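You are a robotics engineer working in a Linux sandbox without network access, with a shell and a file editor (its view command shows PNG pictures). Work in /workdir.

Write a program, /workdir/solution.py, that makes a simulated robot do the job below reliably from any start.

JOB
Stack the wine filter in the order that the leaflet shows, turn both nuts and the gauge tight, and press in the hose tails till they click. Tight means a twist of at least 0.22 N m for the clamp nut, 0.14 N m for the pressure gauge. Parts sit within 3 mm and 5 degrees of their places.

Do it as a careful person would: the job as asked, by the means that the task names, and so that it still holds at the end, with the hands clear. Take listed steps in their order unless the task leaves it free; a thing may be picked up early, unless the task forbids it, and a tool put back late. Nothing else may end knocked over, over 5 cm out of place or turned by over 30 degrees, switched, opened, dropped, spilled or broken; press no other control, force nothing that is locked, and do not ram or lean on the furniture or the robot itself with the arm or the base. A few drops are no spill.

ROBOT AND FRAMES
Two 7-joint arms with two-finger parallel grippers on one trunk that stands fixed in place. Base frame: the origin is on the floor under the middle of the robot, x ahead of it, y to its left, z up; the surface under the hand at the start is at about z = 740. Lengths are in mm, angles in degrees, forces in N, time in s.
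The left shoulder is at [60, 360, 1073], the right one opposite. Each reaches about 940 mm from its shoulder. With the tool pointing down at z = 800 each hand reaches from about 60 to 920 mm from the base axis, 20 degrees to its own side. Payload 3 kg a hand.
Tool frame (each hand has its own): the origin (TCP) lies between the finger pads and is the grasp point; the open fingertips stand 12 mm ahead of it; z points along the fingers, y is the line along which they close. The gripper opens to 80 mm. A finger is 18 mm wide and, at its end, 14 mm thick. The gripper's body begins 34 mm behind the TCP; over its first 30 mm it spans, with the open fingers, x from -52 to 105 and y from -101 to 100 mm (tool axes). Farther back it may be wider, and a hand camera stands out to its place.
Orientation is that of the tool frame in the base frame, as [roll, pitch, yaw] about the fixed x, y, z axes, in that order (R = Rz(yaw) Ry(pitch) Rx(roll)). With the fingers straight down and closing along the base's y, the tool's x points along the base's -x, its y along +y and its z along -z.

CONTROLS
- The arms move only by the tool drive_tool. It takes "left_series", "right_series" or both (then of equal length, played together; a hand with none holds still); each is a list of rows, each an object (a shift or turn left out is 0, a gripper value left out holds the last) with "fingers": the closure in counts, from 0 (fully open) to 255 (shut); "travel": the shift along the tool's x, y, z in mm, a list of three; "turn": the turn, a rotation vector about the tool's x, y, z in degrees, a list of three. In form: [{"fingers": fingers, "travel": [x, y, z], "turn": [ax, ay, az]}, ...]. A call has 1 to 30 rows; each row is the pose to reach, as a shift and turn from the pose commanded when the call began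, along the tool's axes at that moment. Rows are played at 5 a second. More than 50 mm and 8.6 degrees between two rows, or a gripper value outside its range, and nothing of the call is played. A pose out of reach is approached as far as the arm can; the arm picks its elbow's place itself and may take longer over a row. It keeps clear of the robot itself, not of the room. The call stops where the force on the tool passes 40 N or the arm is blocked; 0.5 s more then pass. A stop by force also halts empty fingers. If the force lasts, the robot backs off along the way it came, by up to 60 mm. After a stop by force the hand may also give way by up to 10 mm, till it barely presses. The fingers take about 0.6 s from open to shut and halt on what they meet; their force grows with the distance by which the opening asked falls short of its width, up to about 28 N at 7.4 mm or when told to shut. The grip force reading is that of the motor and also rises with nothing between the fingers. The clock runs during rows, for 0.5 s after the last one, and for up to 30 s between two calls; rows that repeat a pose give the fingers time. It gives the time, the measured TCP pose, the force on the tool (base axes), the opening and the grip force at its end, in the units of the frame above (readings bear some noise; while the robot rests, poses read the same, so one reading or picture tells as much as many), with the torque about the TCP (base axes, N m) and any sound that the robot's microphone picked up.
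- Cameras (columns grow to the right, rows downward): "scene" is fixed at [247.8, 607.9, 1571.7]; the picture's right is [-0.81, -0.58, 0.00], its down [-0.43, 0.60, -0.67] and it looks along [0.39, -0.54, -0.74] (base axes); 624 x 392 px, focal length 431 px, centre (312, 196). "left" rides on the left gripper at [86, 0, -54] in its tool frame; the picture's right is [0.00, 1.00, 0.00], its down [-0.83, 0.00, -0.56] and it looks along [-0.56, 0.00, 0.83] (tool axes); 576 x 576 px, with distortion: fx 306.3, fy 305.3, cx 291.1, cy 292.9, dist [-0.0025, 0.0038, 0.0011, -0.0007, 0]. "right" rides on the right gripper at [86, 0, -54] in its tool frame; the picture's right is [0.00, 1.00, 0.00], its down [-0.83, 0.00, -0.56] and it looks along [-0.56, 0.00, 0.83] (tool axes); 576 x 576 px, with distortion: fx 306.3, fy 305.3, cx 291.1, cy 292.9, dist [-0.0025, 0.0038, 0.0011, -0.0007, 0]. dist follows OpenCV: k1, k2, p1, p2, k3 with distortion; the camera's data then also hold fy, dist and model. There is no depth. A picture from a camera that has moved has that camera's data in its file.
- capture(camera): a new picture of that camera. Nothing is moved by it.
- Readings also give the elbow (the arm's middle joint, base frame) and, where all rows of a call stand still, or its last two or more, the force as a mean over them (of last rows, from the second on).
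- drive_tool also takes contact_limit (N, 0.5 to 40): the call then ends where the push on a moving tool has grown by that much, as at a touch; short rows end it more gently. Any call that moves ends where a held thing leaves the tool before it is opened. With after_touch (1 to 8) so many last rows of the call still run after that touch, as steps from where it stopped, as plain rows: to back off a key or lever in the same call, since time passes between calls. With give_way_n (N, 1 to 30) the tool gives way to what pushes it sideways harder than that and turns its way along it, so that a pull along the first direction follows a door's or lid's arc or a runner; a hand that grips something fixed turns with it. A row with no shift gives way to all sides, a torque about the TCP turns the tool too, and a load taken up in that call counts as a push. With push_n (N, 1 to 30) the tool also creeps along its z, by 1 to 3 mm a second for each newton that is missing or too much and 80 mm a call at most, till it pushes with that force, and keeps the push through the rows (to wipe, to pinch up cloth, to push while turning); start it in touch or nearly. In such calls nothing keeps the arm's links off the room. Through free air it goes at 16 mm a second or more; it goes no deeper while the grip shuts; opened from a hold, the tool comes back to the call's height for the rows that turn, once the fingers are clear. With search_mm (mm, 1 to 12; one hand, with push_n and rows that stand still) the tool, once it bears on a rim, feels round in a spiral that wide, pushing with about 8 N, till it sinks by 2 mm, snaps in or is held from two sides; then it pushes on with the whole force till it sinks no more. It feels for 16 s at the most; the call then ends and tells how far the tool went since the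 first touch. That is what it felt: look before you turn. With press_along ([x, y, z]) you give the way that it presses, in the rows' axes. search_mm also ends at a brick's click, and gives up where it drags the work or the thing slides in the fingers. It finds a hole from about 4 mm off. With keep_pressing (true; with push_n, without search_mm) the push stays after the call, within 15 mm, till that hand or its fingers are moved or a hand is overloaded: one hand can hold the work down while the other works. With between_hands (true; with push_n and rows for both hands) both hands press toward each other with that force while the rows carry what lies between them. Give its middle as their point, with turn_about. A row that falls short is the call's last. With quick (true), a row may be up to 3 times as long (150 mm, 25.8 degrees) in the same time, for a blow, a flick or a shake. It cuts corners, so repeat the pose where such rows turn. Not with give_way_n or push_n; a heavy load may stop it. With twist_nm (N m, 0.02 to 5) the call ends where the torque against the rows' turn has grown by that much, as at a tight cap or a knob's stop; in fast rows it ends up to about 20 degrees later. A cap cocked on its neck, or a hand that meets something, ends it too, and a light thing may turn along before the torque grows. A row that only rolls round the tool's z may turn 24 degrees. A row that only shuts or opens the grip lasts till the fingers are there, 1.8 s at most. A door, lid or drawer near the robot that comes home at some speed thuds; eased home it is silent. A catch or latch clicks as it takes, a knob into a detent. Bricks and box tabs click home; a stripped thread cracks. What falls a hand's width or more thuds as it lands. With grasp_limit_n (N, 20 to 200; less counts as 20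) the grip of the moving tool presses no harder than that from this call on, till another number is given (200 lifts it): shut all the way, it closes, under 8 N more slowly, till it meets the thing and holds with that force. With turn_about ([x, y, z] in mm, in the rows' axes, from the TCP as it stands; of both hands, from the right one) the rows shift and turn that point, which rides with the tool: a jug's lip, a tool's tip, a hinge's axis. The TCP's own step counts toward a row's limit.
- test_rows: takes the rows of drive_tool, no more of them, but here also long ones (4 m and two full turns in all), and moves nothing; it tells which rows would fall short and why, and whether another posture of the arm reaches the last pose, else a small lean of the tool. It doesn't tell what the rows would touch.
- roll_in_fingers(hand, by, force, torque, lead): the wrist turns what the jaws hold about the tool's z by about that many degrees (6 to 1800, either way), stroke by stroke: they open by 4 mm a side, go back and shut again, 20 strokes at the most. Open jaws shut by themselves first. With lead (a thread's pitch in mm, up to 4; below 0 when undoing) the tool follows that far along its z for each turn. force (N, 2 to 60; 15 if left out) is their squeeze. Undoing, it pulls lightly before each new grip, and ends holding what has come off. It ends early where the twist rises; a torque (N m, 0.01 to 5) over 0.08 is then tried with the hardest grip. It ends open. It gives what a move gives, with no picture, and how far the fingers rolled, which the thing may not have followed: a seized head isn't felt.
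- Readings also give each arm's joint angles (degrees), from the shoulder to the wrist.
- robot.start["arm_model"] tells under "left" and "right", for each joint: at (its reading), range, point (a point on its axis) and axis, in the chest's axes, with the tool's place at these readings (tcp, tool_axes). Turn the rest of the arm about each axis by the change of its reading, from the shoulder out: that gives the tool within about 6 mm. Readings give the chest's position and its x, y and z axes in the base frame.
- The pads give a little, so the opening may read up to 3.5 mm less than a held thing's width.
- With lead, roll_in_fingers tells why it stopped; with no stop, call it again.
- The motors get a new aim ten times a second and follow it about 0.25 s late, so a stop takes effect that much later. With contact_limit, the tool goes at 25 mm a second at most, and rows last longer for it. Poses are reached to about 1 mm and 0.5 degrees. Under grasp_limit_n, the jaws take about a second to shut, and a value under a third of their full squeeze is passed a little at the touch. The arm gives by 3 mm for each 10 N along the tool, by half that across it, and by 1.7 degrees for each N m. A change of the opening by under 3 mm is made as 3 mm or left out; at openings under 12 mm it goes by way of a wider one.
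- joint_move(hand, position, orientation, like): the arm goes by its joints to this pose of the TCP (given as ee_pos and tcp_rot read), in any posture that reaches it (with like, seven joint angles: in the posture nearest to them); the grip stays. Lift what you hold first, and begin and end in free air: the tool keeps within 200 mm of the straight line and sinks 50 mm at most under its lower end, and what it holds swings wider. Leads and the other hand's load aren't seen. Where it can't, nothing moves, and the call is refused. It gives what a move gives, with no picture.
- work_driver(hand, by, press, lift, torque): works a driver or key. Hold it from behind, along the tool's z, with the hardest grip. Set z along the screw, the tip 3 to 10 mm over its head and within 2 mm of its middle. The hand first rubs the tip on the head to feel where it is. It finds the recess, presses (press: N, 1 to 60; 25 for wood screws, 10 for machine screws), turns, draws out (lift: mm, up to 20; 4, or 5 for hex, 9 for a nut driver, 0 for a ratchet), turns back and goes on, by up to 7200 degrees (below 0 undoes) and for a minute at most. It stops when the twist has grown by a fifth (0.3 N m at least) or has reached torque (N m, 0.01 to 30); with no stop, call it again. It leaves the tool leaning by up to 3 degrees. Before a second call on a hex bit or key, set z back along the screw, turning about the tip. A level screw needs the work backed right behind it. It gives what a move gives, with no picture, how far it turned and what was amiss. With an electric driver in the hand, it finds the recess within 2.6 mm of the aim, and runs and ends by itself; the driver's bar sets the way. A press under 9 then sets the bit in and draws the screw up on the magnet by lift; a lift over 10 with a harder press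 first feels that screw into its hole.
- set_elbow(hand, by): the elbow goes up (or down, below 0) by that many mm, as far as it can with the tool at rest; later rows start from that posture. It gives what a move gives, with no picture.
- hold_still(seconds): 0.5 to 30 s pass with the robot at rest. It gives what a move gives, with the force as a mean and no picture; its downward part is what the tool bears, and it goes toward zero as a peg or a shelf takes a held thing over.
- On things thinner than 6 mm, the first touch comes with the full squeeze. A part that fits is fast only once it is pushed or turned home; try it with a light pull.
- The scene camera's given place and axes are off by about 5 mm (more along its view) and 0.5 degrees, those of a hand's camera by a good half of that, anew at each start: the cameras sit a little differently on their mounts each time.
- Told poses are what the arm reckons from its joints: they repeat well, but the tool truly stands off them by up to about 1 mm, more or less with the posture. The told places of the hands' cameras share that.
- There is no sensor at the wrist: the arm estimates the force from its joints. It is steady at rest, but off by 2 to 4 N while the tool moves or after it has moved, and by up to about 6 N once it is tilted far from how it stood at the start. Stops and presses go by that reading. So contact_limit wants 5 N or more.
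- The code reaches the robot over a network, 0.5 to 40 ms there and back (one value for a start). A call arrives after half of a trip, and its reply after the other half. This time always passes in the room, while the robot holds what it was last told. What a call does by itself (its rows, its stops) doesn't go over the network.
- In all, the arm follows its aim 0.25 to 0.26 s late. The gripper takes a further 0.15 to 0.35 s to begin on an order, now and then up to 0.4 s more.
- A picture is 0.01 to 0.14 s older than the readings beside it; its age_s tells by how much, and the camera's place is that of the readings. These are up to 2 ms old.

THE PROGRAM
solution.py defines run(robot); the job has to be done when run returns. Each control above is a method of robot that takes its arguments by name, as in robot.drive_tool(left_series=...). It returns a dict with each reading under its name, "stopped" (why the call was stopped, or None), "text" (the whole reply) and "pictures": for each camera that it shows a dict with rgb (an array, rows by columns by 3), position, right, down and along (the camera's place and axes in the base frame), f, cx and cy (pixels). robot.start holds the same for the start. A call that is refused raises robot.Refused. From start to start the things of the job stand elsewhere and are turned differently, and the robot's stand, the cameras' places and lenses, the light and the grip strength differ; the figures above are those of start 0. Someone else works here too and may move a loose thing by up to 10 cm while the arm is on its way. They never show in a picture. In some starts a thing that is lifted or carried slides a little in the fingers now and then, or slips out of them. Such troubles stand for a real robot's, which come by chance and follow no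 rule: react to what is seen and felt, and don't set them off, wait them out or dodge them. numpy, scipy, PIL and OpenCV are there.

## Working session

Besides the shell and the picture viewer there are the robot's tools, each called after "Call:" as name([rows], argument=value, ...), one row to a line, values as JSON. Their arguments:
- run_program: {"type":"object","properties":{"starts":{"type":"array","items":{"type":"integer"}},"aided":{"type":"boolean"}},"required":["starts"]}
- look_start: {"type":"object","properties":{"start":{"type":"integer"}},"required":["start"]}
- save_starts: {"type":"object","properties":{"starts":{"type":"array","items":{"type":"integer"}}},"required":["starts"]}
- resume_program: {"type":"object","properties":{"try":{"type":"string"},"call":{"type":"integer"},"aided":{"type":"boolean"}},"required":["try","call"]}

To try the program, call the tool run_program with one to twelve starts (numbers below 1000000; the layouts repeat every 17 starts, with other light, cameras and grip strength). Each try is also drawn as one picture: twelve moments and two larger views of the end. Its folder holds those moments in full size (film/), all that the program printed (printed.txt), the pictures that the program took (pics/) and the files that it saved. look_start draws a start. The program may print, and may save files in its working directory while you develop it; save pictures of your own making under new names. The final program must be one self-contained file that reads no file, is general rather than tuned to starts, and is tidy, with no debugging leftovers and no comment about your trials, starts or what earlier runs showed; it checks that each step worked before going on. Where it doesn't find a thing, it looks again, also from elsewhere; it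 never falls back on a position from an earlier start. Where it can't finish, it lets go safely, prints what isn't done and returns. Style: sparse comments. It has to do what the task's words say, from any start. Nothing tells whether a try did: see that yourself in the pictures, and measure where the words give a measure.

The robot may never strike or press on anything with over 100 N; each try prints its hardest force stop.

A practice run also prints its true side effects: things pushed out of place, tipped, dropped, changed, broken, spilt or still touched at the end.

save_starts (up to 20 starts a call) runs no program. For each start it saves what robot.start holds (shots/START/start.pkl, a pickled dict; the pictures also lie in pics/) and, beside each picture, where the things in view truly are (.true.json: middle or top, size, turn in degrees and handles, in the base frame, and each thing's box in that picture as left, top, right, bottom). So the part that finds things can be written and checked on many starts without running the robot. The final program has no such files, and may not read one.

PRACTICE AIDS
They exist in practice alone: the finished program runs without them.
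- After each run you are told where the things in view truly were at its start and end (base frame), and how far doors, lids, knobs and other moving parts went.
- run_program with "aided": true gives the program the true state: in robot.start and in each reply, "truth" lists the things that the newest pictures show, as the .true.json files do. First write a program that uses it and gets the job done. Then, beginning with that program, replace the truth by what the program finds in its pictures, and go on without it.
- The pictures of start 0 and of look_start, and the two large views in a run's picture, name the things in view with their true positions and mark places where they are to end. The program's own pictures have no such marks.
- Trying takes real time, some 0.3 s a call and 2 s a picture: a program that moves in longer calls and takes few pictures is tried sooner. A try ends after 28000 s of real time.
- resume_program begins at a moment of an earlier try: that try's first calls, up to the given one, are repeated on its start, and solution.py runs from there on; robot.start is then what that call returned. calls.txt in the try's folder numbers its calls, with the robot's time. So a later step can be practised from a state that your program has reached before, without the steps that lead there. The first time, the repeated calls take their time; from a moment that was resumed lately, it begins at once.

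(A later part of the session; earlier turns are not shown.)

```bash
cd /workdir && cat src/f_job.py
```

```text
# ---------------------------------------------------------------- the robot at the table

ANY_YAW = np.arange(0, 360, 7.5)
SLIDES = sorted(lattice((0, -4, 4), [0], (0, 4, 8)), key=norm)


class Load:
    """A part in the fingers: its pose in the tool's frame and its width between the pads."""

    def __init__(self, arm, kind, held, width):
        self.arm, self.kind, self.held, self.width = arm, kind, held, width

    def tool_for(self, tool, T):
        """The tool pose nearest to the given one that brings the part to the pose T."""
        R = aligning((tool @ self.held)[:3, 2], T[:3, 2]) @ tool[:3, :3]
        if self.kind.family == "plate":
            R = turn(UP * wrap(heading(T[:3, 0]) - heading(R @ self.held[:3, 0]), 180)) @ R
        return pose(T[:3, 3] - R @ self.held[:3, 3], R)


class Worker:
    """Gets about, looks round, takes parts up and sets them down."""

    def __init__(self, robot):
        readings = dict(robot.start)
        self.arms = self.left, self.right = [Arm(robot, side, readings) for side in ("left", "right")]
        self.world, self.load = World(), None

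    def route(self, arm, start, goal):
        """Up, across and down."""
        if apart(start[:3, 3], goal[:3, 3]) < 12 and norm(turn_of(inv(start) @ goal)) < 12:
            return [goal]
        routes, obstacles = [], self.world.obstacles()
        for rise, back in ((0, 0), (0, 70), (70, 0), (70, 70), (0, 150), (70, 150)):
            over = [shifted(T, max(CRUISE + rise - T[2, 3], 0) * UP) for T in (start, goal)]
            poses = arm.sweep(*over)
            way_points = [over[0], *[shifted(poses[len(poses) // 2], (-back, 0, 0))] * (back > 0), over[1], goal]
            passed = [T for a, b in zip(way_points, way_points[1:-1]) for T in arm.sweep(a, b)]
            routes.append((sum(min(crowding(arm, T, 60, obstacles), 100) for T in passed[::2]), way_points))
            if routes[-1][0] < 1:
                break
        return min(routes, key=lambda route: route[0])[1]

    def park(self, arm):
        if apart(arm.T[:3, 3], arm.rest[:3, 3]) > 30:
            arm.move(*self.route(arm, arm.T, arm.rest))
        if arm.twisted:
            arm.untwist()

    def make_way(self, arm, *goals):
        """Parks the other arm, and gets this one into a posture from which it can follow a way through the goals."""
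        self.park(self.arms[arm is self.left])
        if arm.twisted and not self.load and apart(arm.T[:3, 3], goals[0][:3, 3]) > 100:
            self.park(arm)
        for again in (False, True):
            way_points = [arm.T]
            for goal in goals:
                way_points += self.route(arm, way_points[-1], goal)
            if len(way_points) == 2 or arm.can_reach(*way_points[1:]):
                return True
            if not again:
                self.park(arm)
                arm.untwist()
        arm.shunned += goals
        return False

    def travel(self, arm, goal, opening=None, wait=2):
        if self.make_way(arm, goal):
            arm.move(*self.route(arm, arm.T, goal), opening=opening, wait=wait)
        if not arm.is_at(goal):
            arm.shunned.append(goal)
            raise Setback(f"the {arm.side} arm fell short")

    def viewpoint(self, arm, point, distance, yaw, tilt):
        """The cost and the pose of a view, with about this yaw and tilt, that has a point well in the picture."""
        options = []
        for more_yaw, more_tilt, farther in lattice(np.arange(-180, 180, 15), (0, -15, -30, 15), (0, 60)):
            R = upright(yaw + more_yaw, tilt + more_tilt)
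            T = pose(point - R @ carry(MOUNT, unit(np.array([0, -0.15, 1])) * (distance + farther)), R)
            options.append((arm.strain(T) + arm.distaste(T) + abs(more_yaw) / 6 + abs(more_tilt) / 3 + farther / 8, T))
        obstacles = self.world.obstacles()
        return cheapest(options, lambda T: crowding(arm, shifted(T, -20 * UP), 80, obstacles))

    def look_at(self, point, distance, yaw, tilt):
        options = [(*self.viewpoint(arm, point, distance, yaw, tilt), arm) for arm in self.arms]
        _, T, arm = min(options, key=lambda option: option[0] + apart(option[2].T[:3, 3], point) / 60)
        if T is None:
            raise Setback("there is no place to look from")
        self.travel(arm, T, 80, wait=3)
        return arm.look()

    def survey(self, yaw=0.0, spots=((490, 440), (750, 440), (730, 150), (490, 140))):
        views = []
        for arm in (self.right, self.left):
            for x, y in spots:
                T = pose((x, y * arm.sign + 30 * (1 + arm.sign), 1060), upright(yaw * arm.sign, 12 * (x < 600)))
                self.park(self.arms[arm is self.left])
                arm.move(*self.route(arm, arm.T, T), opening=80, wait=2)
                views.append(arm.look())
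            spots = spots[::-1]
        return views

    def get_bearings(self):
        world = self.world
        views = self.survey()
        for arm in self.arms:
            arm.camera.balance([view for view in views if view.camera is arm.camera])
        for yaw in (None, -50, 50):
            views += [] if yaw is None else self.survey(yaw)
            for view in views:
                view.classify()
            world.find_leaflet(views)
            if world.find_base(views):
                break
        else:
            raise Setback("the filter's base isn't to be seen")
        for arm in self.arms:
            self.calibrate(arm)
        world.find_tray(views)
        world.observe(views)
        show_world(world, views)  #D

    def calibrate(self, arm):
        """Finds how the camera sits on the tool from pictures of the base taken from several sides."""
        views, point, arm.camera.mount = [], carry(self.world.base, (-20, 0, 35)), MOUNT
        for yaw, tilt in ((90, -20), (45, 15), (0, -35), (-45, 15), (-90, -20)):
            T = self.viewpoint(arm, point, 250, heading(point - arm.shoulder) + yaw * arm.sign, tilt)[1]
            if T is not None and self.make_way(arm, T):
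                arm.move(*self.route(arm, arm.T, T), wait=3)
                views.append(arm.look())
        base = flat((*self.world.base[:2, 3], TABLE), heading(self.world.base[:3, 0]))
        rows = [np.c_[np.diag([0.1, 0.1, 3, 0.3, 0.3, 0.3]), np.zeros(6)]]
        for view in views:
            T, met = first_good((measure([view], BASE, shifted(base, d), (5, 5, 4, 0.3, 0.3, 1.5), reaches=(9, 6, 4, 3, 2, 1.5))
                                 for d in sorted(lattice((0, -6, 6), (0, -6, 6), (0, -5, 5)), key=norm)), lambda fit: fit[1][0], 0.6)
            rows.append(met[0] * np.c_[np.eye(3), -view.tool[:3, :3], T[:3, 3] - base[:3, 3]])
        rough = np.linalg.lstsq(np.vstack(rows)[:, :6], np.vstack(rows)[:, 6], rcond=None)[0]
        base, mount = shifted(base, rough[:3] * (1, 1, 0)), shifted(MOUNT, rough[3:])

        def place(x):
            return [inv(nudged(view.tool, x[12 + 6 * i:]) @ nudged(mount, x[6:])) @ nudged(base, x) for i, view in enumerate(views)]

        spread = (6, 6, 0.3, 0.05, 0.05, 2) + (3, 3, 3, 0.4, 0.4, 0.4) + (0.3, 0.3, 0.3, 0.05, 0.05, 0.05) * len(views)
        x, met = fit_edges([(view, BASE, ()) for view in views], place, spread, (7, 5, 4, 3, 3, 2, 1.5, 1.5, 1.2))
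        arm.camera.mount, self.world.base = nudged(mount, x[6:]), nudged(base, x)
        note("calibrated", arm.side, arm.camera.mount[:3, 3] - MOUNT[:3, 3], turn_of(arm.camera.mount @ inv(MOUNT)), "base", self.world.base, np.array(met))  #D
        for view in views: show(view, [(BASE, self.world.base)], "cal")  #D
        if min(met) < 0.4:
            raise Setback("the views of the filter's base don't agree")

    def refit_base(self, view, blockers):
        """Measures the base again, if the view shows enough of it."""
        world = self.world
        for again in (False, True):
            start, camera = flat(world.base[:3, 3], heading(world.base[:3, 0])), inv(view.T)
            sight = (view, BASE, world.filter_parts()[1:] + blockers)
            in_sight = view.visible_edges(BASE, start, sight[2])[:, 6].sum()
            if in_sight < 50:
                note("  base not in sight", in_sight)  #D
                return
            x, met = fit_edges([sight], lambda x: [camera @ nudged(start, x)], (2, 2, 0.6, 0.12, 0.12, 0.7), (7, 5, 3, 2, 1.5, 1.5))
            note("  base", nudged(start, x), "moved", x[:3], np.array(met), in_sight)  #D
            if met[0] > 0.4:
                world.base = nudged(start, x)
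                return
            view.classify()
            if again or not world.find_base([view]):
                raise Setback("the filter's base isn't where it was")

    def take_in(self, views):
        for view in views:
            self.world.prepare(view)
        self.world.find_tray(views)
        self.world.observe(views)
        show_world(self.world, views)  #D

    def look_round(self, near, yaws=(-50, 50)):
        return [self.look_at(np.r_[near[:2], TABLE], 330, yaw, 15) for yaw in yaws]

    def seek(self, kind, near):
        """Looks for a part near where it was last, and then all over the table."""
        searches = [lambda: self.look_round(near), self.survey, lambda: self.look_round(self.world.base[:3, 3], (-110, 0, 110)),
                    lambda: self.survey(-50), lambda: self.survey(50),
                    lambda: self.survey(0, ((330, 130), (300, 420), (420, 720), (680, 700)))]
        while not any(thing.kind is kind for thing in self.world.loose):
            if not searches:
                raise Setback(f"the {kind.name} isn't to be seen")
            self.take_in(searches.pop(0)())

    def size_up(self, thing, views):
        """Measures a loose part from two views, and lays it flat on what is under it if it's nearly so."""
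        kind = thing.kind
        blockers = [(shape, T) for shape, T in self.world.obstacles(thing) if shape is not TRAY and apart(T[:3, 3], thing.middle) < 200]
        T, met = measure(views, kind.shape, thing.T, (3, 3, 3, 6, 6, 5), blockers, (7, 5, 3, 2, 1.5, 1.5))
        note("  sized", kind.name, carry(T, kind.shape.middle), "slope", between(T[:3, 2], UP), np.array(met))  #D
        level = self.world.settled(kind, T, 5)
        if level is not T:
            T, met = measure(views, kind.shape, level, (2, 2, 0.25, 0.15, 0.15, 3), blockers, (4, 3, 2, 1.5))
        note("  laid", carry(T, kind.shape.middle), np.array(met))  #D
        show(views[-1], [(kind.shape, T)], "pick")  #D
        thing.T = T
        return met[-1] > 0.35

    def take(self, grip):
        """Looks at a part once more, and grips or shoves it."""
        world, arm, kind, away = self.world, grip.arm, grip.thing.kind, grip.away
        self.travel(arm, shifted(grip.T, STAND_OFF * away), grip.opening)
        views = [arm.look()]
        world.observe(views)
        thing = min(world.loose + [Thing(kind, pose())], key=lambda t: apart(t.middle, grip.thing.middle) + 99 * (t.kind is not kind))
        if apart(thing.middle, grip.thing.middle) > 12 or between(thing.T[:3, 2], grip.thing.T[:3, 2]) > 30:
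            raise Setback(f"the {kind.name} isn't where it was")
        grip.aim(thing)
        if crowding(arm, grip.T, grip.opening - 4, world.obstacles(thing)) == np.inf:
            raise Setback(f"something is in the way of the {kind.name}")
        arm.way_out = arm.T
        arm.move(shifted(grip.T, 42 * away), opening=grip.opening, wait=2)
        views.append(arm.look())
        there = self.size_up(thing, views)
        world.loose.remove(thing)
        if not there:
            raise Setback(f"the {kind.name} has moved")
        grip.aim(thing)

        def depth():
            return (arm.T[:3, 3] - grip.T[:3, 3]) @ away

        arm.move(shifted(grip.T, 24 * away), wait=1)
        if grip.gap < 7 or kind.family == "disc":
            arm.shift(0.7 * (grip.T[:3, 3] - arm.T[:3, 3]) + 0.5 * depth() * away, wait=1)
        if arm.lower(depth(), 8, slow_last=3, up=away) and depth() > 2.5:
            arm.shunned.append(grip.T)
            raise Setback(f"the fingers met something over the {kind.name}")
        if grip.shove is None:
            self.close_on(grip, thing)
        else:
            arm.drive(arm.path(shifted(arm.T, grip.shove)), contact_limit=8)
            arm.way_out = shifted(arm.T, STAND_OFF * away)
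        if away is not UP or not self.load:
            arm.move(arm.way_out, wait=2)
        arm.way_out = None
        if not self.load:
            self.take_in([arm.look()])

    def close_on(self, grip, thing):
        arm, kind = grip.arm, thing.kind
        held = grip.held(arm.T, thing.T)
        if grip.skew or grip.aside:
            arm.grip(grip.width, slowly=True)
        arm.grip(grip.width - 4 if kind.family == "disc" else 0)
        if abs(arm.opening - grip.width + 1) > (1.8 if kind.family == "disc" else 3.5):
            arm.grip(grip.opening)
            arm.shunned += [grip.T] * bool(grip.skew or grip.short)
            raise Setback(f"the fingers missed the {kind.name}")
        self.load = Load(arm, kind, held, grip.width)

    def check_load(self, view):
        """Measures the part in the fingers, where it may have slid or turned; false if it isn't seen there."""
        load = self.load

        def fit(change, spread=(2, 0.4, 1.2, 0.7, 2.5, 2.5), reaches=(8, 6, 4, 3, 2, 1.5)):
            T, met = measure([view], load.kind.shape, view.tool @ nudged(load.held, change, np.zeros(3)), spread, (), reaches, view.tool)
            return met[0], inv(view.tool) @ T

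        met, held = fit(np.zeros(6), (1, 0.4, 0.8, 0.5, 1.2, 1.5), (4, 3, 2, 1.5))
        number = met  #D
        if met < 0.7:
            turns = [(0, 0, 0)] + [(0, 0, yaw) for yaw in (-5, 5)] * (load.kind.family == "plate")
            turns += [(0, tip, 0) for tip in (-9, 9, -18, 18)] * int(met < 0.4)
            moved = first_good((fit(np.r_[slide, twist]) for twist in turns for slide in SLIDES), lambda fit: fit[0], 0.72)
            met, held = moved if moved[0] > met + 0.09 else (met, held)
        note("  in hand", held[:3, 3] - load.held[:3, 3], turn_of(held @ inv(load.held)), met, number)  #D
        show(view, [(load.kind.shape, view.tool @ held), (BASE, self.world.base)], "hover", self.world.filter_parts()[1:])  #D
        if met > 0.3:
            load.held = held
        return met > 0.3

    def let_go(self):
        load, self.load = self.load, None
        load.arm.grip(load.width + 8)

    def stopovers(self, kind):
        """Resting poses at the freest spot in front of the robot."""
        spots = lattice(np.arange(400, 601, 40), np.arange(-360, 361, 40), [TABLE])
        spot = max(spots, key=lambda p: min(self.world.room(p), 110) - 0.12 * apart(p, (480, 0)))
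        return [kind.resting(spot, rest, yaw) for rest in kind.rests
                for yaw in (range(0, 180, 30) if kind.family == "plate" else range(0, 360, 45) if rest[0] % 180 else [0])]

    def table_goal(self, kind, T):
        return Goal(T, 30, (0, 180) if kind.family == "plate" else ANY_YAW, 62, self.world.obstacles())
< truncated lines 291-370 >
...:
        world, shove = self.world, 55 * way(thing.heading + side)
        moved, obstacles = Thing(thing.kind, shifted(thing.T, shove)), world.obstacles(thing)
        if min(shape.distance(carry(inv(T) @ moved.T, thing.kind.shape.points) + 3 * UP).min() for shape, T in obstacles) < 1:
            return (np.inf,)
        first, grip = easiest(shoves(world, self.arms, thing, obstacles, shove))
        second = easiest([grip for rough in (False, True) for grip in grips(world, self.arms, moved, obstacles, rough)], 100)[0]
        return 30 + first + second + apart(moved.middle, (480, 0)) / 20, grip, grip and shifted(grip.T, shove), None

    def fetch(self):
        """Takes up the next part; returns the tool's pose at its goal."""
        world, kind = self.world, self.kind
        for _ in range(5):
            self.seek(kind, self.last_seen)
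            things = [thing for thing in world.loose if thing.kind is kind]
            things = [thing for thing in things if apart(thing.middle, world.base[:3, 3]) < 80] or things
            grip, tool, stopover = self.plan(things)
            self.last_seen = (grip.thing if grip else things[0]).middle
            if grip is None:
                world.loose.remove(things[0])
                raise Setback(f"there is no way to get at the {kind.name}")
            if self.make_way(grip.arm, grip.T, shifted(tool, 30 * UP)):
                self.take(grip)
            if self.load:
                self.seat.handled, self.seat.released = True, False
                if stopover is None:
                    return tool
                self.set_down(tool, stopover)
        raise Setback(f"the arms can't reach the {kind.name}")

    def aim(self, tool):
        """Measures the part in the fingers and the base in one picture; returns the tool's pose at the seat."""
        world, load = self.world, self.load
        view, before = load.arm.look(), world.base
        if not self.check_load(view):
            raise Setback(f"the {load.kind.name} isn't in the fingers as it should be")
        self.refit_base(view, [(load.kind.shape, view.tool @ load.held)])
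        tool = load.tool_for(world.base @ inv(before) @ tool, world.base @ self.seat.T)
        goal = self.goal()
        if crowding(load.arm, shifted(load.tool_for(tool, goal.T), 2.5 * UP), load.width, world.obstacles()) == np.inf:
            tool = goal.placing(load.arm, load.held, load.width)[1]
            if tool is None:
                raise Setback(f"the {load.kind.name} can't be put on in this grip")
        return load.tool_for(tool, world.base @ self.seat.T)

    def insert(self, tool):
        """Lowers the part that is held onto the filter; returns the tool's pose at the seat."""
        load, seat = self.load, self.seat
        arm, family = load.arm, load.kind.family

        def height():
            return arm.T[2, 3] - tool[2, 3]

        self.travel(arm, shifted(tool, (CRUISE - tool[2, 3]) * UP))
        tool = self.aim(tool)
        for guess in SECOND_GUESSES:
            for _ in range(3):
                self.travel(arm, shifted(tool, (seat.lead_in + 14) * UP), wait=3)
                tool = self.aim(tool)
                if norm(turn_of(inv(tool) @ arm.T)) < 6 and apart(tool[:3, 3], arm.T[:3, 3]) < 8:
                    break
            guess = guess + inject(self)  #D
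            arm.home_in(shifted(tool, (seat.lead_in + 2) * UP + guess), load.held[:3, 3])
            note("  over", arm.T[:3, 3] - tool[:3, 3] - seat.lead_in * UP, turn_of(arm.T @ inv(tool)))  #D
            if family == "disc":
                self.skim(arm)
                return tool
            arm.lower(height() - seat.rest + 2.5, 7, slow_first=height() - seat.lead_in + 3)
            note("  down", arm.T[:3, 3] - tool[:3, 3], turn_of(arm.T @ inv(tool)))  #D
            if family != "plate" and height() > seat.lead_in - 2.5:
                arm.drive([arm.T] * 2, push_n=8, search_mm=2.5, press_along=(-arm.T[2, :3]).tolist())
                note("  searched", arm.T[:3, 3] - tool[:3, 3], turn_of(arm.T @ inv(tool)))  #D
            if height() > seat.rest + 2:
                arm.lower(height() - seat.rest + 2.5, 13, slow_first=5)
                note("  pushed", arm.T[:3, 3] - tool[:3, 3], turn_of(arm.T @ inv(tool)))  #D
            if height() < max(seat.rest + 2.5, seat.lead_in - 7):
                return tool
        raise Setback(f"the {load.kind.name} won't go on")

    def press(self, arm, depth):
        """Pushes down, harder and harder, till a click is heard."""
        floor = arm.T[2, 3] - depth
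        for limit in (22, 28, 33):
            if "snap" not in arm.heard and "click" not in arm.heard:
                arm.lower(arm.T[2, 3] - floor + limit / 5, limit, slow_last=99)
        return "snap" in arm.heard or "click" in arm.heard

    def skim(self, arm):
        """Brings the fingertips down to just over the stack."""
        if arm.lower(arm.lowest - TABLE - self.world.level() - 2.4, 7):
            arm.shift(1.5 * UP)

    def sweep_in(self, arm):
        """Narrows the fingertips just over the plate, which sweeps in a disc that hangs on the rim of the recess;
        false if they meet the disc from both sides."""
        arm.grip(self.kind.width - 4)
        clear = arm.opening < self.kind.width - 2.7
        arm.grip(self.kind.width + 8)
        return clear

    def put_on(self):
        """Fetches the next part and lets it go on its seat; returns the arm."""
        tool = self.fetch()
        arm, seat, family = self.load.arm, self.seat, self.kind.family
        arm.heard = ""
        tool = self.insert(tool)
        seat.made_fast = self.press(arm, arm.T[2, 3] - tool[2, 3]) if family == "tail" else family in ("plate", "spacer")
        self.let_go()
        seat.released = True
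        if family == "disc":
            seat.made_fast = self.sweep_in(arm)
        arm.move(shifted(arm.T, max(TABLE + ROD_TOP + 35 - arm.T[2, 3], 50) * UP), wait=3)
        return arm

    def inspect(self, view):
        """The next part's pose over its seat, if the view shows it there."""
        world, kind, seat = self.world, self.kind, self.seat
        self.refit_base(view, [(kind.shape, world.base @ seat.T)])
        view.classify()
        place, parts, fits = world.base @ seat.T, world.filter_parts(), []
        for z in (0, seat.rest, *np.arange(seat.rest + 4, seat.lead_in, 4)):
            T, met = measure([view], kind.shape, shifted(place, z * UP), (0.7, 0.7, 2, 2, 2, 1), [(RODS, world.base)] + parts[1:])
            fits.append((met[0] * min(view.likeness(kind, T, spill_weight=0)[0][0] / 0.5, 1), len(fits), T))
            if len(fits) > 1 and max(fits)[0] > 0.5:
                break
        met, _, T = max(fits)
        through = view.shows_through(kind.shape, T, parts)
        note("  placed", kind.name, (inv(place) @ T)[:3, 3], turn_of(inv(place) @ T), np.array([fit[0] for fit in fits[:4]]), met, "through", through, view.likeness(kind, T, spill_weight=0)[0])  #D
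        show(view, [(kind.shape, T)], "placed")  #D
        probe_next(self, view)  #D
        if kind.family == "disc":
            return np.eye(4) if met > 0.3 and through < 0.4 else None
        return inv(place) @ T if met > (0.22 if seat.released else 0.35) + through / 4 else None

    def find_on_seat(self, arm=None):
        """Looks from several sides, if need be, till the next part is seen where it should be by now."""
        seat, sightings = self.seat, []
        for number in range(3 if seat.released else 2):
            if number == 0 and arm and between(arm.T[:3, 2], -UP) < 25:
                view = arm.look()
            else:
                view = self.look_at((self.world.base @ seat.T)[:3, 3], 190, next(self.outlooks), -10)
            found = self.inspect(view)
            sightings += [] if found is None else [found]
            if found is not None and self.is_down(found, 0 if seat.made_fast else seat.rest):
                return found
        return min(sightings, key=lambda T: T[2, 3], default=None)

    @staticmethod
    def is_down(found, height=0.0):
        return apart(found[:3, 3], (0, 0)) < 2.5 and found[2, 3] < height + 2.2 and between(found[:3, 2], UP) < 4

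    def over_seat(self, height, opening, unlike=None):
        """Brings the handier hand, upright, over the seat; if asked, turned well away from a given yaw."""
        point, obstacles = carry(self.world.base @ self.seat.T, (0, 0, height)), self.world.obstacles()
        yaws = [yaw for yaw in ANY_YAW if unlike is None or abs(wrap(yaw - unlike, 180)) > 50]
        options = [(arm.strain(T) + arm.distaste(T) + 2 * T[0, 0] + apart(arm.T[:3, 3], point) / 150, (arm, T))
                   for arm in self.arms for T in (pose(point, upright(yaw)) for yaw in yaws)]
        best = cheapest(options, lambda item: crowding(*item, opening, obstacles))[1]
        if best is None:
            raise Setback(f"no hand can get over the {self.kind.name}")
        arm, T = best
        self.travel(arm, shifted(T, 45 * UP), opening, wait=3)
        self.refit_base(arm.look(), [(self.kind.shape, self.world.base @ self.seat.T)])
        return arm

    def centre_on(self, arm, height):
        arm.home_in(pose(carry(self.world.base @ self.seat.T, (0, 0, height)), upright(lean_and_yaw(arm.T)[1])))

    def seat_disc(self):
        yaw = None
        for _ in range(3):
            arm = self.over_seat(RECESS + 15, 66, yaw)
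            self.centre_on(arm, RECESS + 19)
            self.skim(arm)
            clear, yaw = self.sweep_in(arm), lean_and_yaw(arm.T)[1]
            arm.move(shifted(arm.T, 45 * UP), wait=3)
            if clear:
                break
        return arm, clear

    def seat_tail(self, height):
        """Pushes on the tail's top with the shut fingers. One that is down already doesn't click again."""
        top = self.kind.shape.hi[2] + 12
        arm = self.over_seat(top, 0)
        self.centre_on(arm, top + height + 3)
        arm.heard = ""
        clicked = self.press(arm, height + 3)
        arm.shift(50 * UP)
        return None, clicked or height < 1.5

    def screw(self, height):
        """Turns a nut or the gauge down till two tries running have ended at the twist; one that binds too high
        up is backed off and begun again."""
        kind, seat = self.kind, self.seat
        arm, stops, start = self.over_seat(kind.grip + height, kind.width + 16), 0, height
        for _ in range(9):
            self.centre_on(arm, kind.grip + np.clip(height, 0.5, seat.rest + 2))
            by = 150 if stops else 1440
            if stops and height > 3:
                by = -90 - 360 * (start - height) / THREAD_PITCH
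            reply = arm.call("roll_in_fingers", hand=arm.side, by=by, lead=np.sign(by) * THREAD_PITCH,
                             **({"torque": TWISTS[kind.family]} if by > 0 else {}))
            height = start if by < 0 else height - THREAD_PITCH * reply["fingers rolled"] / 360
            stops = stops + 1 if by > 0 and "rose to the torque" in (reply["stopped"] or "") else 0
            if arm.opening < kind.width + 4:
                arm.grip(kind.width + 16)
            if stops == 2:
                break
        arm.move(shifted(arm.T, 45 * UP), wait=3)
        return arm, stops == 2

    def fit(self):
        """One try at putting the next part on and making it fast."""
        world, kind, seat = self.world, self.kind, self.seat
        family = kind.family
        found = self.find_on_seat() if seat.handled else None
        if found is None:
            found = self.find_on_seat(self.put_on())
        if found is None:
            raise Setback(f"the {kind.name} isn't on the filter")
        world.loose = [thing for thing in world.loose if apart(thing.middle, (world.base @ seat.T)[:3, 3]) > 12]
        if not seat.made_fast and self.is_down(found, seat.rest + 2):
            height = max(found[2, 3], 0)
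            arm, seat.made_fast = (self.screw(height) if family in TWISTS else self.seat_tail(height) if family == "tail"
                                   else self.seat_disc() if family == "disc" else (None, True))
            if not seat.made_fast:
                raise Setback(f"the {kind.name} doesn't go home")
            seat.released, found = True, self.find_on_seat(arm)
        if found is None or not self.is_down(found):
            seat.made_fast = False
            if found is not None and not (family in TWISTS and self.is_down(found, seat.rest + 2)):
                seat.handled = False
                world.loose.append(Thing(kind, world.base @ seat.T @ found, 0.9))
            raise Setback(f"the {kind.name} isn't down in its place")
        world.built.append(Thing(kind, seat.T))

    def tighten_again(self):
        if not self.screw(0.0)[1]:
            raise Setback("the first nut doesn't come tight")

    def free_hands(self):
        """Lifts the hands clear, lays aside what is held, and looks for what has slipped out."""
        for arm in self.arms:
            if arm.way_out is not None:
                poses, arm.way_out = arm.path(arm.way_out), None
                arm.drive(poses)
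            if arm.T[2, 3] < CRUISE - 10:
                arm.drive(arm.path(shifted(arm.T, (CRUISE - arm.T[2, 3]) * UP)))
        if self.load and self.load.arm.opening < self.load.width - 3:
            self.last_seen, self.load = self.load.arm.T[:3, 3], None
            self.take_in(self.look_round(self.last_seen))
        if self.load:
            self.put_aside()

    def persist(self, step, tries):
        for number in range(tries):
            try:
                self.free_hands()
                return step()
            except Setback as setback:
                print(f"{setback}; {'looking again' if number + 1 < tries else 'giving up'}")
                note("SETBACK", setback)  #D
        raise Setback("too many setbacks")

    def run(self):
        if not resume(self):  #D
            self.persist(self.get_bearings, 3)  #D
        #F self.persist(self.get_bearings, 3)
        for name in LEAFLET_ORDER[len(self.world.built):]:
            checkpoint(self)  #D
            earlier, self.kind, self.left.shunned, self.right.shunned = self.seat, KINDS[name], [], []
            self.seat = Seat(self.world, self.kind)
            self.persist(self.fit, 12)
            if name == "nut" and self.world.count("nut") == 2 and earlier:
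                self.seat = earlier
                self.persist(self.tighten_again, 3)


def run(robot):
    job = Job(robot)
    try:
        job.run()
    except Setback:
        pass
    except Exception as e:  #D
        import traceback; print(traceback.format_exc()[-700:])  #D
    try:
        job.persist(lambda: [job.park(arm) for arm in job.arms], 3)
    except Setback:
        print("The hands couldn't be parked.")
    left = LEAFLET_ORDER[len(job.world.built):]
    print("Not done: " + ", ".join(left) if left else "The filter is assembled.")
```

```bash
cd /workdir && sed -n 288,372p src/f_job.py
```

```text
    def table_goal(self, kind, T):
        return Goal(T, 30, (0, 180) if kind.family == "plate" else ANY_YAW, 62, self.world.obstacles())

    def set_down(self, tool, T):
        """Lays the part that is held on the table."""
        load, arm = self.load, self.load.arm
        self.travel(arm, shifted(tool, 35 * UP), wait=3)
        if self.check_load(arm.look()):
            tool = load.tool_for(tool, T)
            arm.move(shifted(tool, 12 * UP), wait=1)
        arm.lower(min(arm.T[2, 3] - tool[2, 3] + 3, arm.lowest - TABLE - 1.5), 7, slow_last=15)
        self.let_go()
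        self.world.loose.append(Thing(load.kind, T, 0.5))
        arm.shift(50 * UP)

    def put_aside(self):
        load = self.load
        options = [(*self.table_goal(load.kind, T).placing(load.arm, load.held, load.width), T) for T in self.stopovers(load.kind)]
        _, tool, T = min(options, key=lambda option: option[0])
        self.set_down(pose(T[:3, 3] + 20 * UP, load.arm.T[:3, :3]) if tool is None else tool, T)


# ---------------------------------------------------------------- the job

LEAFLET_ORDER = ("white disc", "blue plate", "white disc", "yellow plate", "black disc", "blue plate", "brown disc",
                 "yellow plate", "brown disc", "head plate", "spacer", "spacer", "nut", "nut", "gauge", "red tail", "green tail")
TWISTS, THREAD_PITCH = {"nut": 0.32, "gauge": 0.24}, 1.3
SECOND_GUESSES = ((0, 0, 0), (0, 0, 0), (0.9, 0, 0), (-0.9, 0, 0), (0, 0.9, 0), (0, -0.9, 0))


class Seat:
    """The next part's place in the base's frame, and the heights over that at which it first meets the filter and
    to which a light push brings it."""

    def __init__(self, world, kind):
        level, family = world.level(), kind.family
        head, rod = level - PITCH, ROD_SPAN * (1 - 2 * world.count(family))
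        place, mouth, self.rest = {
            "disc": ((0, 0, level - RECESS), level + 7, 0.0),
            "plate": ((0, 0, level), ROD_TOP, 0.0),
            "spacer": ((0, rod, head + HEAD), ROD_TOP, 0.0),
            "nut": ((0, rod, head + HEAD + SPACER), ROD_TOP, 7.7),
            "gauge": ((0, 0, head + BOSS - 7.9), head + BOSS, 4.2),
            "tail": ((*PORTS.get(kind.name, (0, 0)), PORT_TOP - SPIGOT), PORT_TOP, 5.0)}[family]
        self.T, self.lead_in = flat(place, 90), mouth - place[2]
        self.handled = self.released = self.made_fast = False


class Job(Worker):
    def __init__(self, robot):
        super().__init__(robot)
        self.kind = self.seat = None
        self.last_seen = np.array([550.0, 0.0, TABLE])
        self.outlooks = itertools.cycle((0, 60, -60, 30, -30))

    def goal(self):
        family, seat = self.kind.family, self.seat
        yaws, slant = ((0, 180), 21) if family == "plate" else (ANY_YAW, 11 if family == "disc" else 62)
        rest = {"disc": 11.5, "tail": 2.0}.get(family, seat.rest)
        obstacles = [(shape, T) for shape, T in self.world.obstacles() if shape is not self.kind.shape or apart(T[:3, 3], self.world.base[:3, 3]) > 80]
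        return Goal(shifted(self.world.base @ seat.T, rest * UP), seat.lead_in - rest + 14, yaws, slant, obstacles)

    def plan(self, things):
        """The best grip, the tool's pose at its goal, and the stopover if the part has to go by way of the table."""
        world, kind, goal = self.world, self.kind, self.goal()
        choices = [grip for thing in things for grip in grips(world, self.arms, thing, world.obstacles(thing))]
        best = (*goal.plan(choices), None)
        if best[0] > 45:
            choices += [grip for thing in things for grip in grips(world, self.arms, thing, world.obstacles(thing), rough=True)]
            obstacles = [(shape, T) for shape, T in world.obstacles() if shape is not kind.shape]
            options = [(10 + min(goal.plan(grips(world, self.arms, Thing(kind, T), obstacles))[0], 150), T) for T in self.stopovers(kind)]
            for second, T in sorted(options, key=lambda option: option[0]):
                first, grip, tool = self.table_goal(kind, T).plan(choices, best[0] - second)
                if grip:
                    best = (first + second, grip, tool, T)
        if best[0] > 100:
            best = min([best] + [self.plan_shove(thing, side) for thing in things if thing.points and kind.family != "plate"
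                                 for side in (-90, 90)], key=lambda option: option[0])
        note("PLAN", kind.name, best[0], *((best[1].arm.side, best[1].T, {k: round(float(v), 1) for k, v in vars(best[1]).items() if k in ("width", "lift", "gap", "skew", "short", "aside", "opening")}, best[1].away, best[1].shove, best[2]) if best[1] else (things[0].T,)), "stopover", best[3])  #D
        return best[1:]

    def plan_shove(self, thing, side):
        world, shove = self.world, 55 * way(thing.heading + side)
        moved, obstacles = Thing(thing.kind, shifted(thing.T, shove)), world.obstacles(thing)
```

Call:
run_program(starts=[155,159,160,161,164,165,167,168])

```text
start 155: the program ran to its end; ended at 2790 s after 1432 calls; force stops 0; side effects: none; picture: runs/029_start155/film.png
truly, at the start (base frame, mm): white filter disc middle [601.0, -185.0, 759.0], turned -90.0 degrees; blue filter plate middle [709.0, 541.0, 747.0], turned 162.0 degrees; white filter disc middle [664.0, -150.0, 759.0], turned -90.0 degrees; yellow filter plate middle [783.0, 137.0, 747.0], turned 64.0 degrees; black filter disc middle [601.0, -255.0, 759.0], turned -90.0 degrees; blue filter plate middle [578.0, 340.0, 747.0], turned -158.0 degrees; brown filter disc middle [601.0, -115.0, 759.0], turned -90.0 degrees; yellow filter plate middle [613.0, 692.0, 747.0], turned 172.0 degrees; brown filter disc middle [664.0, -220.0, 759.0], turned -90.0 degrees; head plate middle [597.0, -18.0, 753.0], turned -161.0 degrees; spacer middle [489.0, -251.0, 748.0], turned -34.0 degrees; spacer middle [640.0, -372.0, 748.0], turned 55.0 degrees; clamp nut middle [743.0, -85.0, 755.0], turned 126.0 degrees; clamp nut middle [887.0, -151.0, 750.0], turned -43.0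 degrees; pressure gauge middle [883.0, -78.0, 759.0], turned 101.0 degrees; red hose tail middle [778.0, -18.0, 751.0], turned 79.0 degrees
truly, at the end (base frame, mm): blue filter plate middle [663.0, 150.0, 779.0], turned 90.0 degrees; yellow filter plate middle [663.0, 150.0, 794.0], turned 90.0 degrees; pressure gauge middle [480.0, 1.0, 759.0], turned 166.0 degrees; red hose tail middle [778.0, -18.0, 751.0], turned 79.0 degrees; green hose tail middle [668.0, -350.0, 751.0], turned 69.0 degrees
the gauge has moved; looking again
the arms can't reach the gauge; looking again
the arms can't reach the gauge; looking again
the arms can't reach the gauge; looking again
the arms can't reach the gauge; looking again
the arms can't reach the gauge; looking again
the arms can't reach the gauge; looking again
the arms can't reach the gauge; looking again
the arms can't reach the gauge; looking again
the arms can't reach the gauge; looking again
the arms can't reach the gauge; looking again
the arms can't reach the gauge; giving up
Not done: gauge, red tail, green tail

start 159: the program ran to its end; ended at 1082 s after 649 calls; force stops 0; side effects: none; picture: runs/029_start159/film.png
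truly, at the start (base frame, mm): white filter disc middle [551.0, -335.0, 759.0], turned -90.0 degrees; blue filter plate middle [502.0, 363.0, 747.0], turned 172.0 degrees; white filter disc middle [614.0, -300.0, 759.0], turned -90.0 degrees; yellow filter plate middle [536.0, 207.0, 747.0], turned -3.0 degrees; black filter disc middle [551.0, -405.0, 759.0], turned -90.0 degrees; blue filter plate middle [697.0, 310.0, 747.0], turned 74.0 degrees; brown filter disc middle [551.0, -265.0, 759.0], turned -90.0 degrees; yellow filter plate middle [571.0, 524.0, 747.0], turned 72.0 degrees; brown filter disc middle [618.0, -376.0, 759.0], turned -82.0 degrees; head plate middle [600.0, -159.0, 753.0], turned 8.0 degrees; spacer middle [745.0, -464.0, 748.0], turned 176.0 degrees; spacer middle [495.0, -548.0, 748.0], turned -114.0 degrees; clamp nut middle [445.0, -349.0, 750.0], turned 58.0 degrees; clamp nut middle [832.0, -307.0, 750.0], turned -168.0 degrees; pressure gauge middle [721.0, -291.0, 764.0], turned -80.0 degrees; red hose tail middle [716.0, 37.0, 751.0], turned 3.0 degrees
truly, at the end (base frame, mm): blue filter plate middle [613.0, 0.0, 809.0], turned -90.0 degrees; yellow filter plate middle [612.0, 0.0, 794.0], turned -90.0 degrees; blue filter plate middle [613.0, 0.0, 779.0], turned 90.0 degrees; yellow filter plate middle [613.0, 0.0, 824.0], turned 90.0 degrees; head plate middle [613.0, 0.0, 845.0], turned 90.0 degrees; spacer middle [612.0, 65.0, 854.0], turned 116.0 degrees; spacer middle [612.0, -65.0, 854.0], turned -99.0 degrees; clamp nut middle [613.0, -65.0, 879.0], turned 96.0 degrees; clamp nut middle [613.0, 65.0, 879.0], turned 167.0 degrees; pressure gauge middle [613.0, 0.0, 873.0], turned -102.0 degrees; red hose tail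 middle [548.0, 52.0, 784.0], turned -172.0 degrees; green hose tail middle [547.0, -52.0, 785.0], turned -178.0 degrees
the head plate isn't down in its place; looking again
the fingers missed the red tail; looking again
the left arm fell short; looking again
the fingers missed the red tail; looking again
the red tail isn't where it was; looking again
The filter is assembled.

start 160: the program ran to its end; ended at 747 s after 550 calls; force stops 1, the hardest at 40 N; side effects: none; picture: runs/029_start160/film.png
truly, at the start (base frame, mm): white filter disc middle [551.0, -385.0, 759.0], turned -90.0 degrees; blue filter plate middle [698.0, 234.0, 747.0], turned -32.0 degrees; white filter disc middle [614.0, -350.0, 759.0], turned -90.0 degrees; yellow filter plate middle [657.0, 122.0, 747.0], turned 0.0 degrees; black filter disc middle [547.0, -456.0, 759.0], turned -89.0 degrees; blue filter plate middle [387.0, 56.0, 747.0], turned 75.0 degrees; brown filter disc middle [547.0, -318.0, 759.0], turned -93.0 degrees; yellow filter plate middle [503.0, 364.0, 747.0], turned -18.0 degrees; brown filter disc middle [622.0, -429.0, 759.0], turned -92.0 degrees; head plate middle [718.0, -76.0, 753.0], turned -101.0 degrees; spacer middle [844.0, -349.0, 748.0], turned 124.0 degrees; spacer middle [441.0, -248.0, 748.0], turned 82.0 degrees; clamp nut middle [717.0, -209.0, 750.0], turned -8.0 degrees; clamp nut middle [397.0, -473.0, 750.0], turned -135.0 degrees; pressure gauge middle [591.0, -196.0, 759.0], turned -25.0 degrees; red hose tail middle [655.0, -517.0, 751.0], turned 170.0 degrees
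truly, at the end (base frame, mm): blue filter plate middle [613.0, -50.0, 779.0], turned -90.0 degrees; yellow filter plate middle [612.0, -50.0, 794.0], turned -90.0 degrees; blue filter plate middle [613.0, -50.0, 809.0], turned 90.0 degrees; yellow filter plate middle [613.0, -50.0, 824.0], turned -90.0 degrees; head plate middle [612.0, -50.0, 845.0], turned 90.0 degrees; spacer middle [612.0, -115.0, 854.0], turned 98.0 degrees; spacer middle [613.0, 15.0, 854.0], turned 157.0 degrees; clamp nut middle [613.0, 15.0, 879.0], turned 8.0 degrees; clamp nut middle [613.0, -115.0, 879.0], turned -98.0 degrees; pressure gauge middle [612.0, -50.0, 873.0], turned -2.0 degrees; red hose tail middle [548.0, 2.0, 784.0], turned 118.0 degrees; green hose tail middle [547.0, -102.0, 785.0], turned -125.0 degrees
the right arm fell short; looking again
The filter is assembled.

start 161: the program ran to its end; ended at 739 s after 526 calls; force stops 0; side effects: none; picture: runs/029_start161/film.png
truly, at the start (base frame, mm): white filter disc middle [551.0, -185.0, 759.0], turned -90.0 degrees; blue filter plate middle [756.0, 532.0, 747.0], turned 0.0 degrees; white filter disc middle [614.0, -150.0, 759.0], turned -90.0 degrees; yellow filter plate middle [663.0, 320.0, 747.0], turned 6.0 degrees; black filter disc middle [551.0, -255.0, 759.0], turned -90.0 degrees; blue filter plate middle [681.0, 426.0, 747.0], turned -8.0 degrees; brown filter disc middle [548.0, -112.0, 759.0], turned -92.0 degrees; yellow filter plate middle [604.0, 692.0, 747.0], turned 168.0 degrees; brown filter disc middle [614.0, -220.0, 759.0], turned -90.0 degrees; head plate middle [431.0, 128.0, 753.0], turned 106.0 degrees; spacer middle [788.0, -55.0, 748.0], turned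 175.0 degrees; spacer middle [534.0, -8.0, 748.0], turned -135.0 degrees; clamp nut middle [832.0, -239.0, 750.0], turned 98.0 degrees; clamp nut middle [431.0, 0.0, 750.0], turned -100.0 degrees; pressure gauge middle [728.0, 82.0, 759.0], turned -88.0 degrees; red hose tail middle [640.0, -71.0, 751.0], turned 21.0 degrees
truly, at the end (base frame, mm): blue filter plate middle [613.0, 150.0, 779.0], turned -90.0 degrees; yellow filter plate middle [613.0, 150.0, 824.0], turned -90.0 degrees; blue filter plate middle [613.0, 151.0, 809.0], turned -90.0 degrees; yellow filter plate middle [613.0, 150.0, 794.0], turned 90.0 degrees; head plate middle [613.0, 150.0, 845.0], turned 90.0 degrees; spacer middle [613.0, 85.0, 854.0], turned -156.0 degrees; spacer middle [612.0, 215.0, 854.0], turned -75.0 degrees; clamp nut middle [613.0, 85.0, 879.0], turned 69.0 degrees; clamp nut middle [613.0, 215.0, 879.0], turned -41.0 degrees; pressure gauge middle [613.0, 150.0, 873.0], turned 25.0 degrees; red hose tail middle [548.0, 202.0, 784.0], turned 126.0 degrees; green hose tail middle [548.0, 98.0, 784.0], turned -79.0 degrees
The filter is assembled.

start 164: the program ran to its end; ended at 793 s after 564 calls; force stops 0; side effects: none; picture: runs/029_start164/film.png
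truly, at the start (base frame, mm): white filter disc middle [551.0, -185.0, 759.0], turned -90.0 degrees; blue filter plate middle [824.0, 492.0, 747.0], turned 1.0 degrees; white filter disc middle [614.0, -150.0, 759.0], turned -90.0 degrees; yellow filter plate middle [727.0, 299.0, 747.0], turned -179.0 degrees; black filter disc middle [551.0, -255.0, 759.0], turned -90.0 degrees; blue filter plate middle [538.0, 439.0, 747.0], turned -1.0 degrees; brown filter disc middle [549.0, -115.0, 759.0], turned -89.0 degrees; yellow filter plate middle [574.0, 667.0, 747.0], turned -70.0 degrees; brown filter disc middle [614.0, -220.0, 759.0], turned -90.0 degrees; head plate middle [381.0, 12.0, 753.0], turned -94.0 degrees; spacer middle [810.0, -354.0, 748.0], turned 47.0 degrees; spacer middle [521.0, -24.0, 748.0], turned 31.0 degrees; clamp nut middle [890.0, -171.0, 750.0], turned -53.0 degrees; clamp nut middle [826.0, -279.0, 750.0], turned -26.0 degrees; pressure gauge middle [547.0, -345.0, 759.0], turned 69.0 degrees; red hose tail middle [632.0, -351.0, 751.0], turned -78.0 degrees
truly, at the end (base frame, mm): green hose tail middle [548.0, 98.0, 784.0], turned 99.0 degrees
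the yellow plate has moved; looking again
The filter is assembled.

start 165: the program ran to its end; ended at 1329 s after 859 calls; force stops 0; side effects: none; picture: runs/029_start165/film.png
truly, at the start (base frame, mm): white filter disc middle [551.0, -235.0, 759.0], turned -90.0 degrees; blue filter plate middle [790.0, 528.0, 747.0], turned -150.0 degrees; white filter disc middle [616.0, -203.0, 759.0], turned -88.0 degrees; yellow filter plate middle [729.0, 212.0, 747.0], turned -94.0 degrees; black filter disc middle [548.0, -301.0, 759.0], turned -91.0 degrees; blue filter plate middle [591.0, 328.0, 747.0], turned -57.0 degrees; brown filter disc middle [544.0, -157.0, 759.0], turned -87.0 degrees; yellow filter plate middle [520.0, 567.0, 747.0], turned 55.0 degrees; brown filter disc middle [620.0, -272.0, 759.0], turned -87.0 degrees; head plate middle [417.0, -148.0, 753.0], turned -69.0 degrees; spacer middle [748.0, -396.0, 748.0], turned 118.0 degrees; spacer middle [566.0, -58.0, 748.0], turned 156.0 degrees; clamp nut middle [903.0, -246.0, 750.0], turned 168.0 degrees; clamp nut middle [838.0, -254.0, 750.0], turned 165.0 degrees; pressure gauge middle [613.0, -407.0, 759.0], turned -86.0 degrees; red hose tail middle [472.0, -361.0, 751.0], turned 174.0 degrees
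truly, at the end (base frame, mm): blue filter plate middle [613.0, 100.0, 779.0], turned 90.0 degrees; yellow filter plate middle [613.0, 100.0, 824.0], turned -90.0 degrees; blue filter plate middle [613.0, 100.0, 809.0], turned -90.0 degrees; yellow filter plate middle [613.0, 100.0, 794.0], turned 90.0 degrees; head plate middle [613.0, 100.0, 845.0], turned -90.0 degrees; spacer middle [613.0, 35.0, 854.0], turned 87.0 degrees; spacer middle [613.0, 165.0, 854.0], turned -159.0 degrees; clamp nut middle [613.0, 35.0, 879.0], turned -4.0 degrees; clamp nut middle [613.0, 165.0, 879.0], turned 151.0 degrees; pressure gauge middle [613.0, 100.0, 873.0], turned -79.0 degrees; red hose tail middle [548.0, 152.0, 784.0], turned -148.0 degrees; green hose tail middle [399.0, 0.0, 765.0], turned -74.0 degrees
the green tail isn't where it was; looking again
the green tail doesn't go home; looking again
the green tail isn't down in its place; looking again
the green tail won't go on; looking again
the green tail isn't where it was; looking again
the green tail has moved; looking again
the green tail has moved; looking again
the green tail has moved; looking again
the green tail has moved; looking again
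the green tail has moved; looking again
the green tail has moved; looking again
the green tail has moved; giving up
Not done: green tail

start 167: the program ran to its end; ended at 719 s after 526 calls; force stops 0; side effects: none; picture: runs/029_start167/film.png
truly, at the start (base frame, mm): white filter disc middle [546.0, -130.0, 759.0], turned -95.0 degrees; blue filter plate middle [639.0, 552.0, 747.0], turned -3.0 degrees; white filter disc middle [614.0, -100.0, 759.0], turned -90.0 degrees; yellow filter plate middle [434.0, 191.0, 747.0], turned 100.0 degrees; black filter disc middle [551.0, -205.0, 759.0], turned -90.0 degrees; blue filter plate middle [692.0, 407.0, 747.0], turned -36.0 degrees; brown filter disc middle [551.0, -65.0, 759.0], turned -90.0 degrees; yellow filter plate middle [703.0, 718.0, 747.0], turned 75.0 degrees; brown filter disc middle [614.0, -170.0, 759.0], turned -90.0 degrees; head plate middle [585.0, 46.0, 753.0], turned -4.0 degrees; spacer middle [460.0, 41.0, 748.0], turned 122.0 degrees; spacer middle [378.0, -221.0, 748.0], turned 159.0 degrees; clamp nut middle [759.0, 147.0, 750.0], turned 149.0 degrees; clamp nut middle [655.0, -273.0, 750.0], turned -81.0 degrees; pressure gauge middle [758.0, -4.0, 759.0], turned -112.0 degrees; red hose tail middle [697.0, 44.0, 751.0], turned 100.0 degrees
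truly, at the end (base frame, mm): blue filter plate middle [613.0, 200.0, 809.0], turned -90.0 degrees; yellow filter plate middle [613.0, 200.0, 824.0], turned 90.0 degrees; blue filter plate middle [613.0, 200.0, 779.0], turned -90.0 degrees; yellow filter plate middle [612.0, 200.0, 794.0], turned 90.0 degrees; head plate middle [613.0, 200.0, 845.0], turned 90.0 degrees; spacer middle [613.0, 135.0, 854.0], turned 61.0 degrees; spacer middle [613.0, 265.0, 854.0], turned -127.0 degrees; clamp nut middle [613.0, 265.0, 879.0], turned 104.0 degrees; clamp nut middle [613.0, 135.0, 879.0], turned -140.0 degrees; pressure gauge middle [613.0, 200.0, 873.0], turned -180.0 degrees; red hose tail middle [548.0, 252.0, 784.0], turned -128.0 degrees; green hose tail middle [548.0, 148.0, 784.0], turned 180.0 degrees
The filter is assembled.

start 168: the program ran to its end; ended at 781 s after 563 calls; force stops 0; side effects: none; picture: runs/029_start168/film.png
truly, at the start (base frame, mm): white filter disc middle [551.0, -135.0, 759.0], turned -90.0 degrees; blue filter plate middle [551.0, 538.0, 747.0], turned 0.0 degrees; white filter disc middle [614.0, -100.0, 759.0], turned -90.0 degrees; yellow filter plate middle [414.0, 300.0, 747.0], turned -120.0 degrees; black filter disc middle [551.0, -205.0, 759.0], turned -90.0 degrees; blue filter plate middle [574.0, 391.0, 747.0], turned 32.0 degrees; brown filter disc middle [551.0, -65.0, 759.0], turned -90.0 degrees; yellow filter plate middle [447.0, 673.0, 747.0], turned 112.0 degrees; brown filter disc middle [614.0, -170.0, 759.0], turned -90.0 degrees; head plate middle [621.0, 34.0, 753.0], turned -3.0 degrees; spacer middle [481.0, 133.0, 748.0], turned -61.0 degrees; spacer middle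 [372.0, 145.0, 748.0], turned 147.0 degrees; clamp nut middle [813.0, -189.0, 750.0], turned -83.0 degrees; clamp nut middle [708.0, -299.0, 750.0], turned -122.0 degrees; pressure gauge middle [741.0, 219.0, 759.0], turned 79.0 degrees; red hose tail middle [737.0, 138.0, 751.0], turned -49.0 degrees
truly, at the end (base frame, mm): blue filter plate middle [613.0, 200.0, 809.0], turned -90.0 degrees; yellow filter plate middle [613.0, 200.0, 794.0], turned -90.0 degrees; blue filter plate middle [613.0, 200.0, 779.0], turned -90.0 degrees; yellow filter plate middle [613.0, 200.0, 824.0], turned 90.0 degrees; head plate middle [613.0, 200.0, 845.0], turned 90.0 degrees; spacer middle [613.0, 265.0, 854.0], turned -76.0 degrees; spacer middle [613.0, 135.0, 854.0], turned 72.0 degrees; clamp nut middle [613.0, 135.0, 879.0], turned -136.0 degrees; pressure gauge middle [613.0, 200.0, 873.0], turned 71.0 degrees; red hose tail middle [548.0, 252.0, 784.0], turned 143.0 degrees; green hose tail middle [548.0, 148.0, 784.0], turned -178.0 degrees
the blue plate has moved; looking again
the white disc isn't in the fingers as it should be; looking again
The filter is assembled.
```

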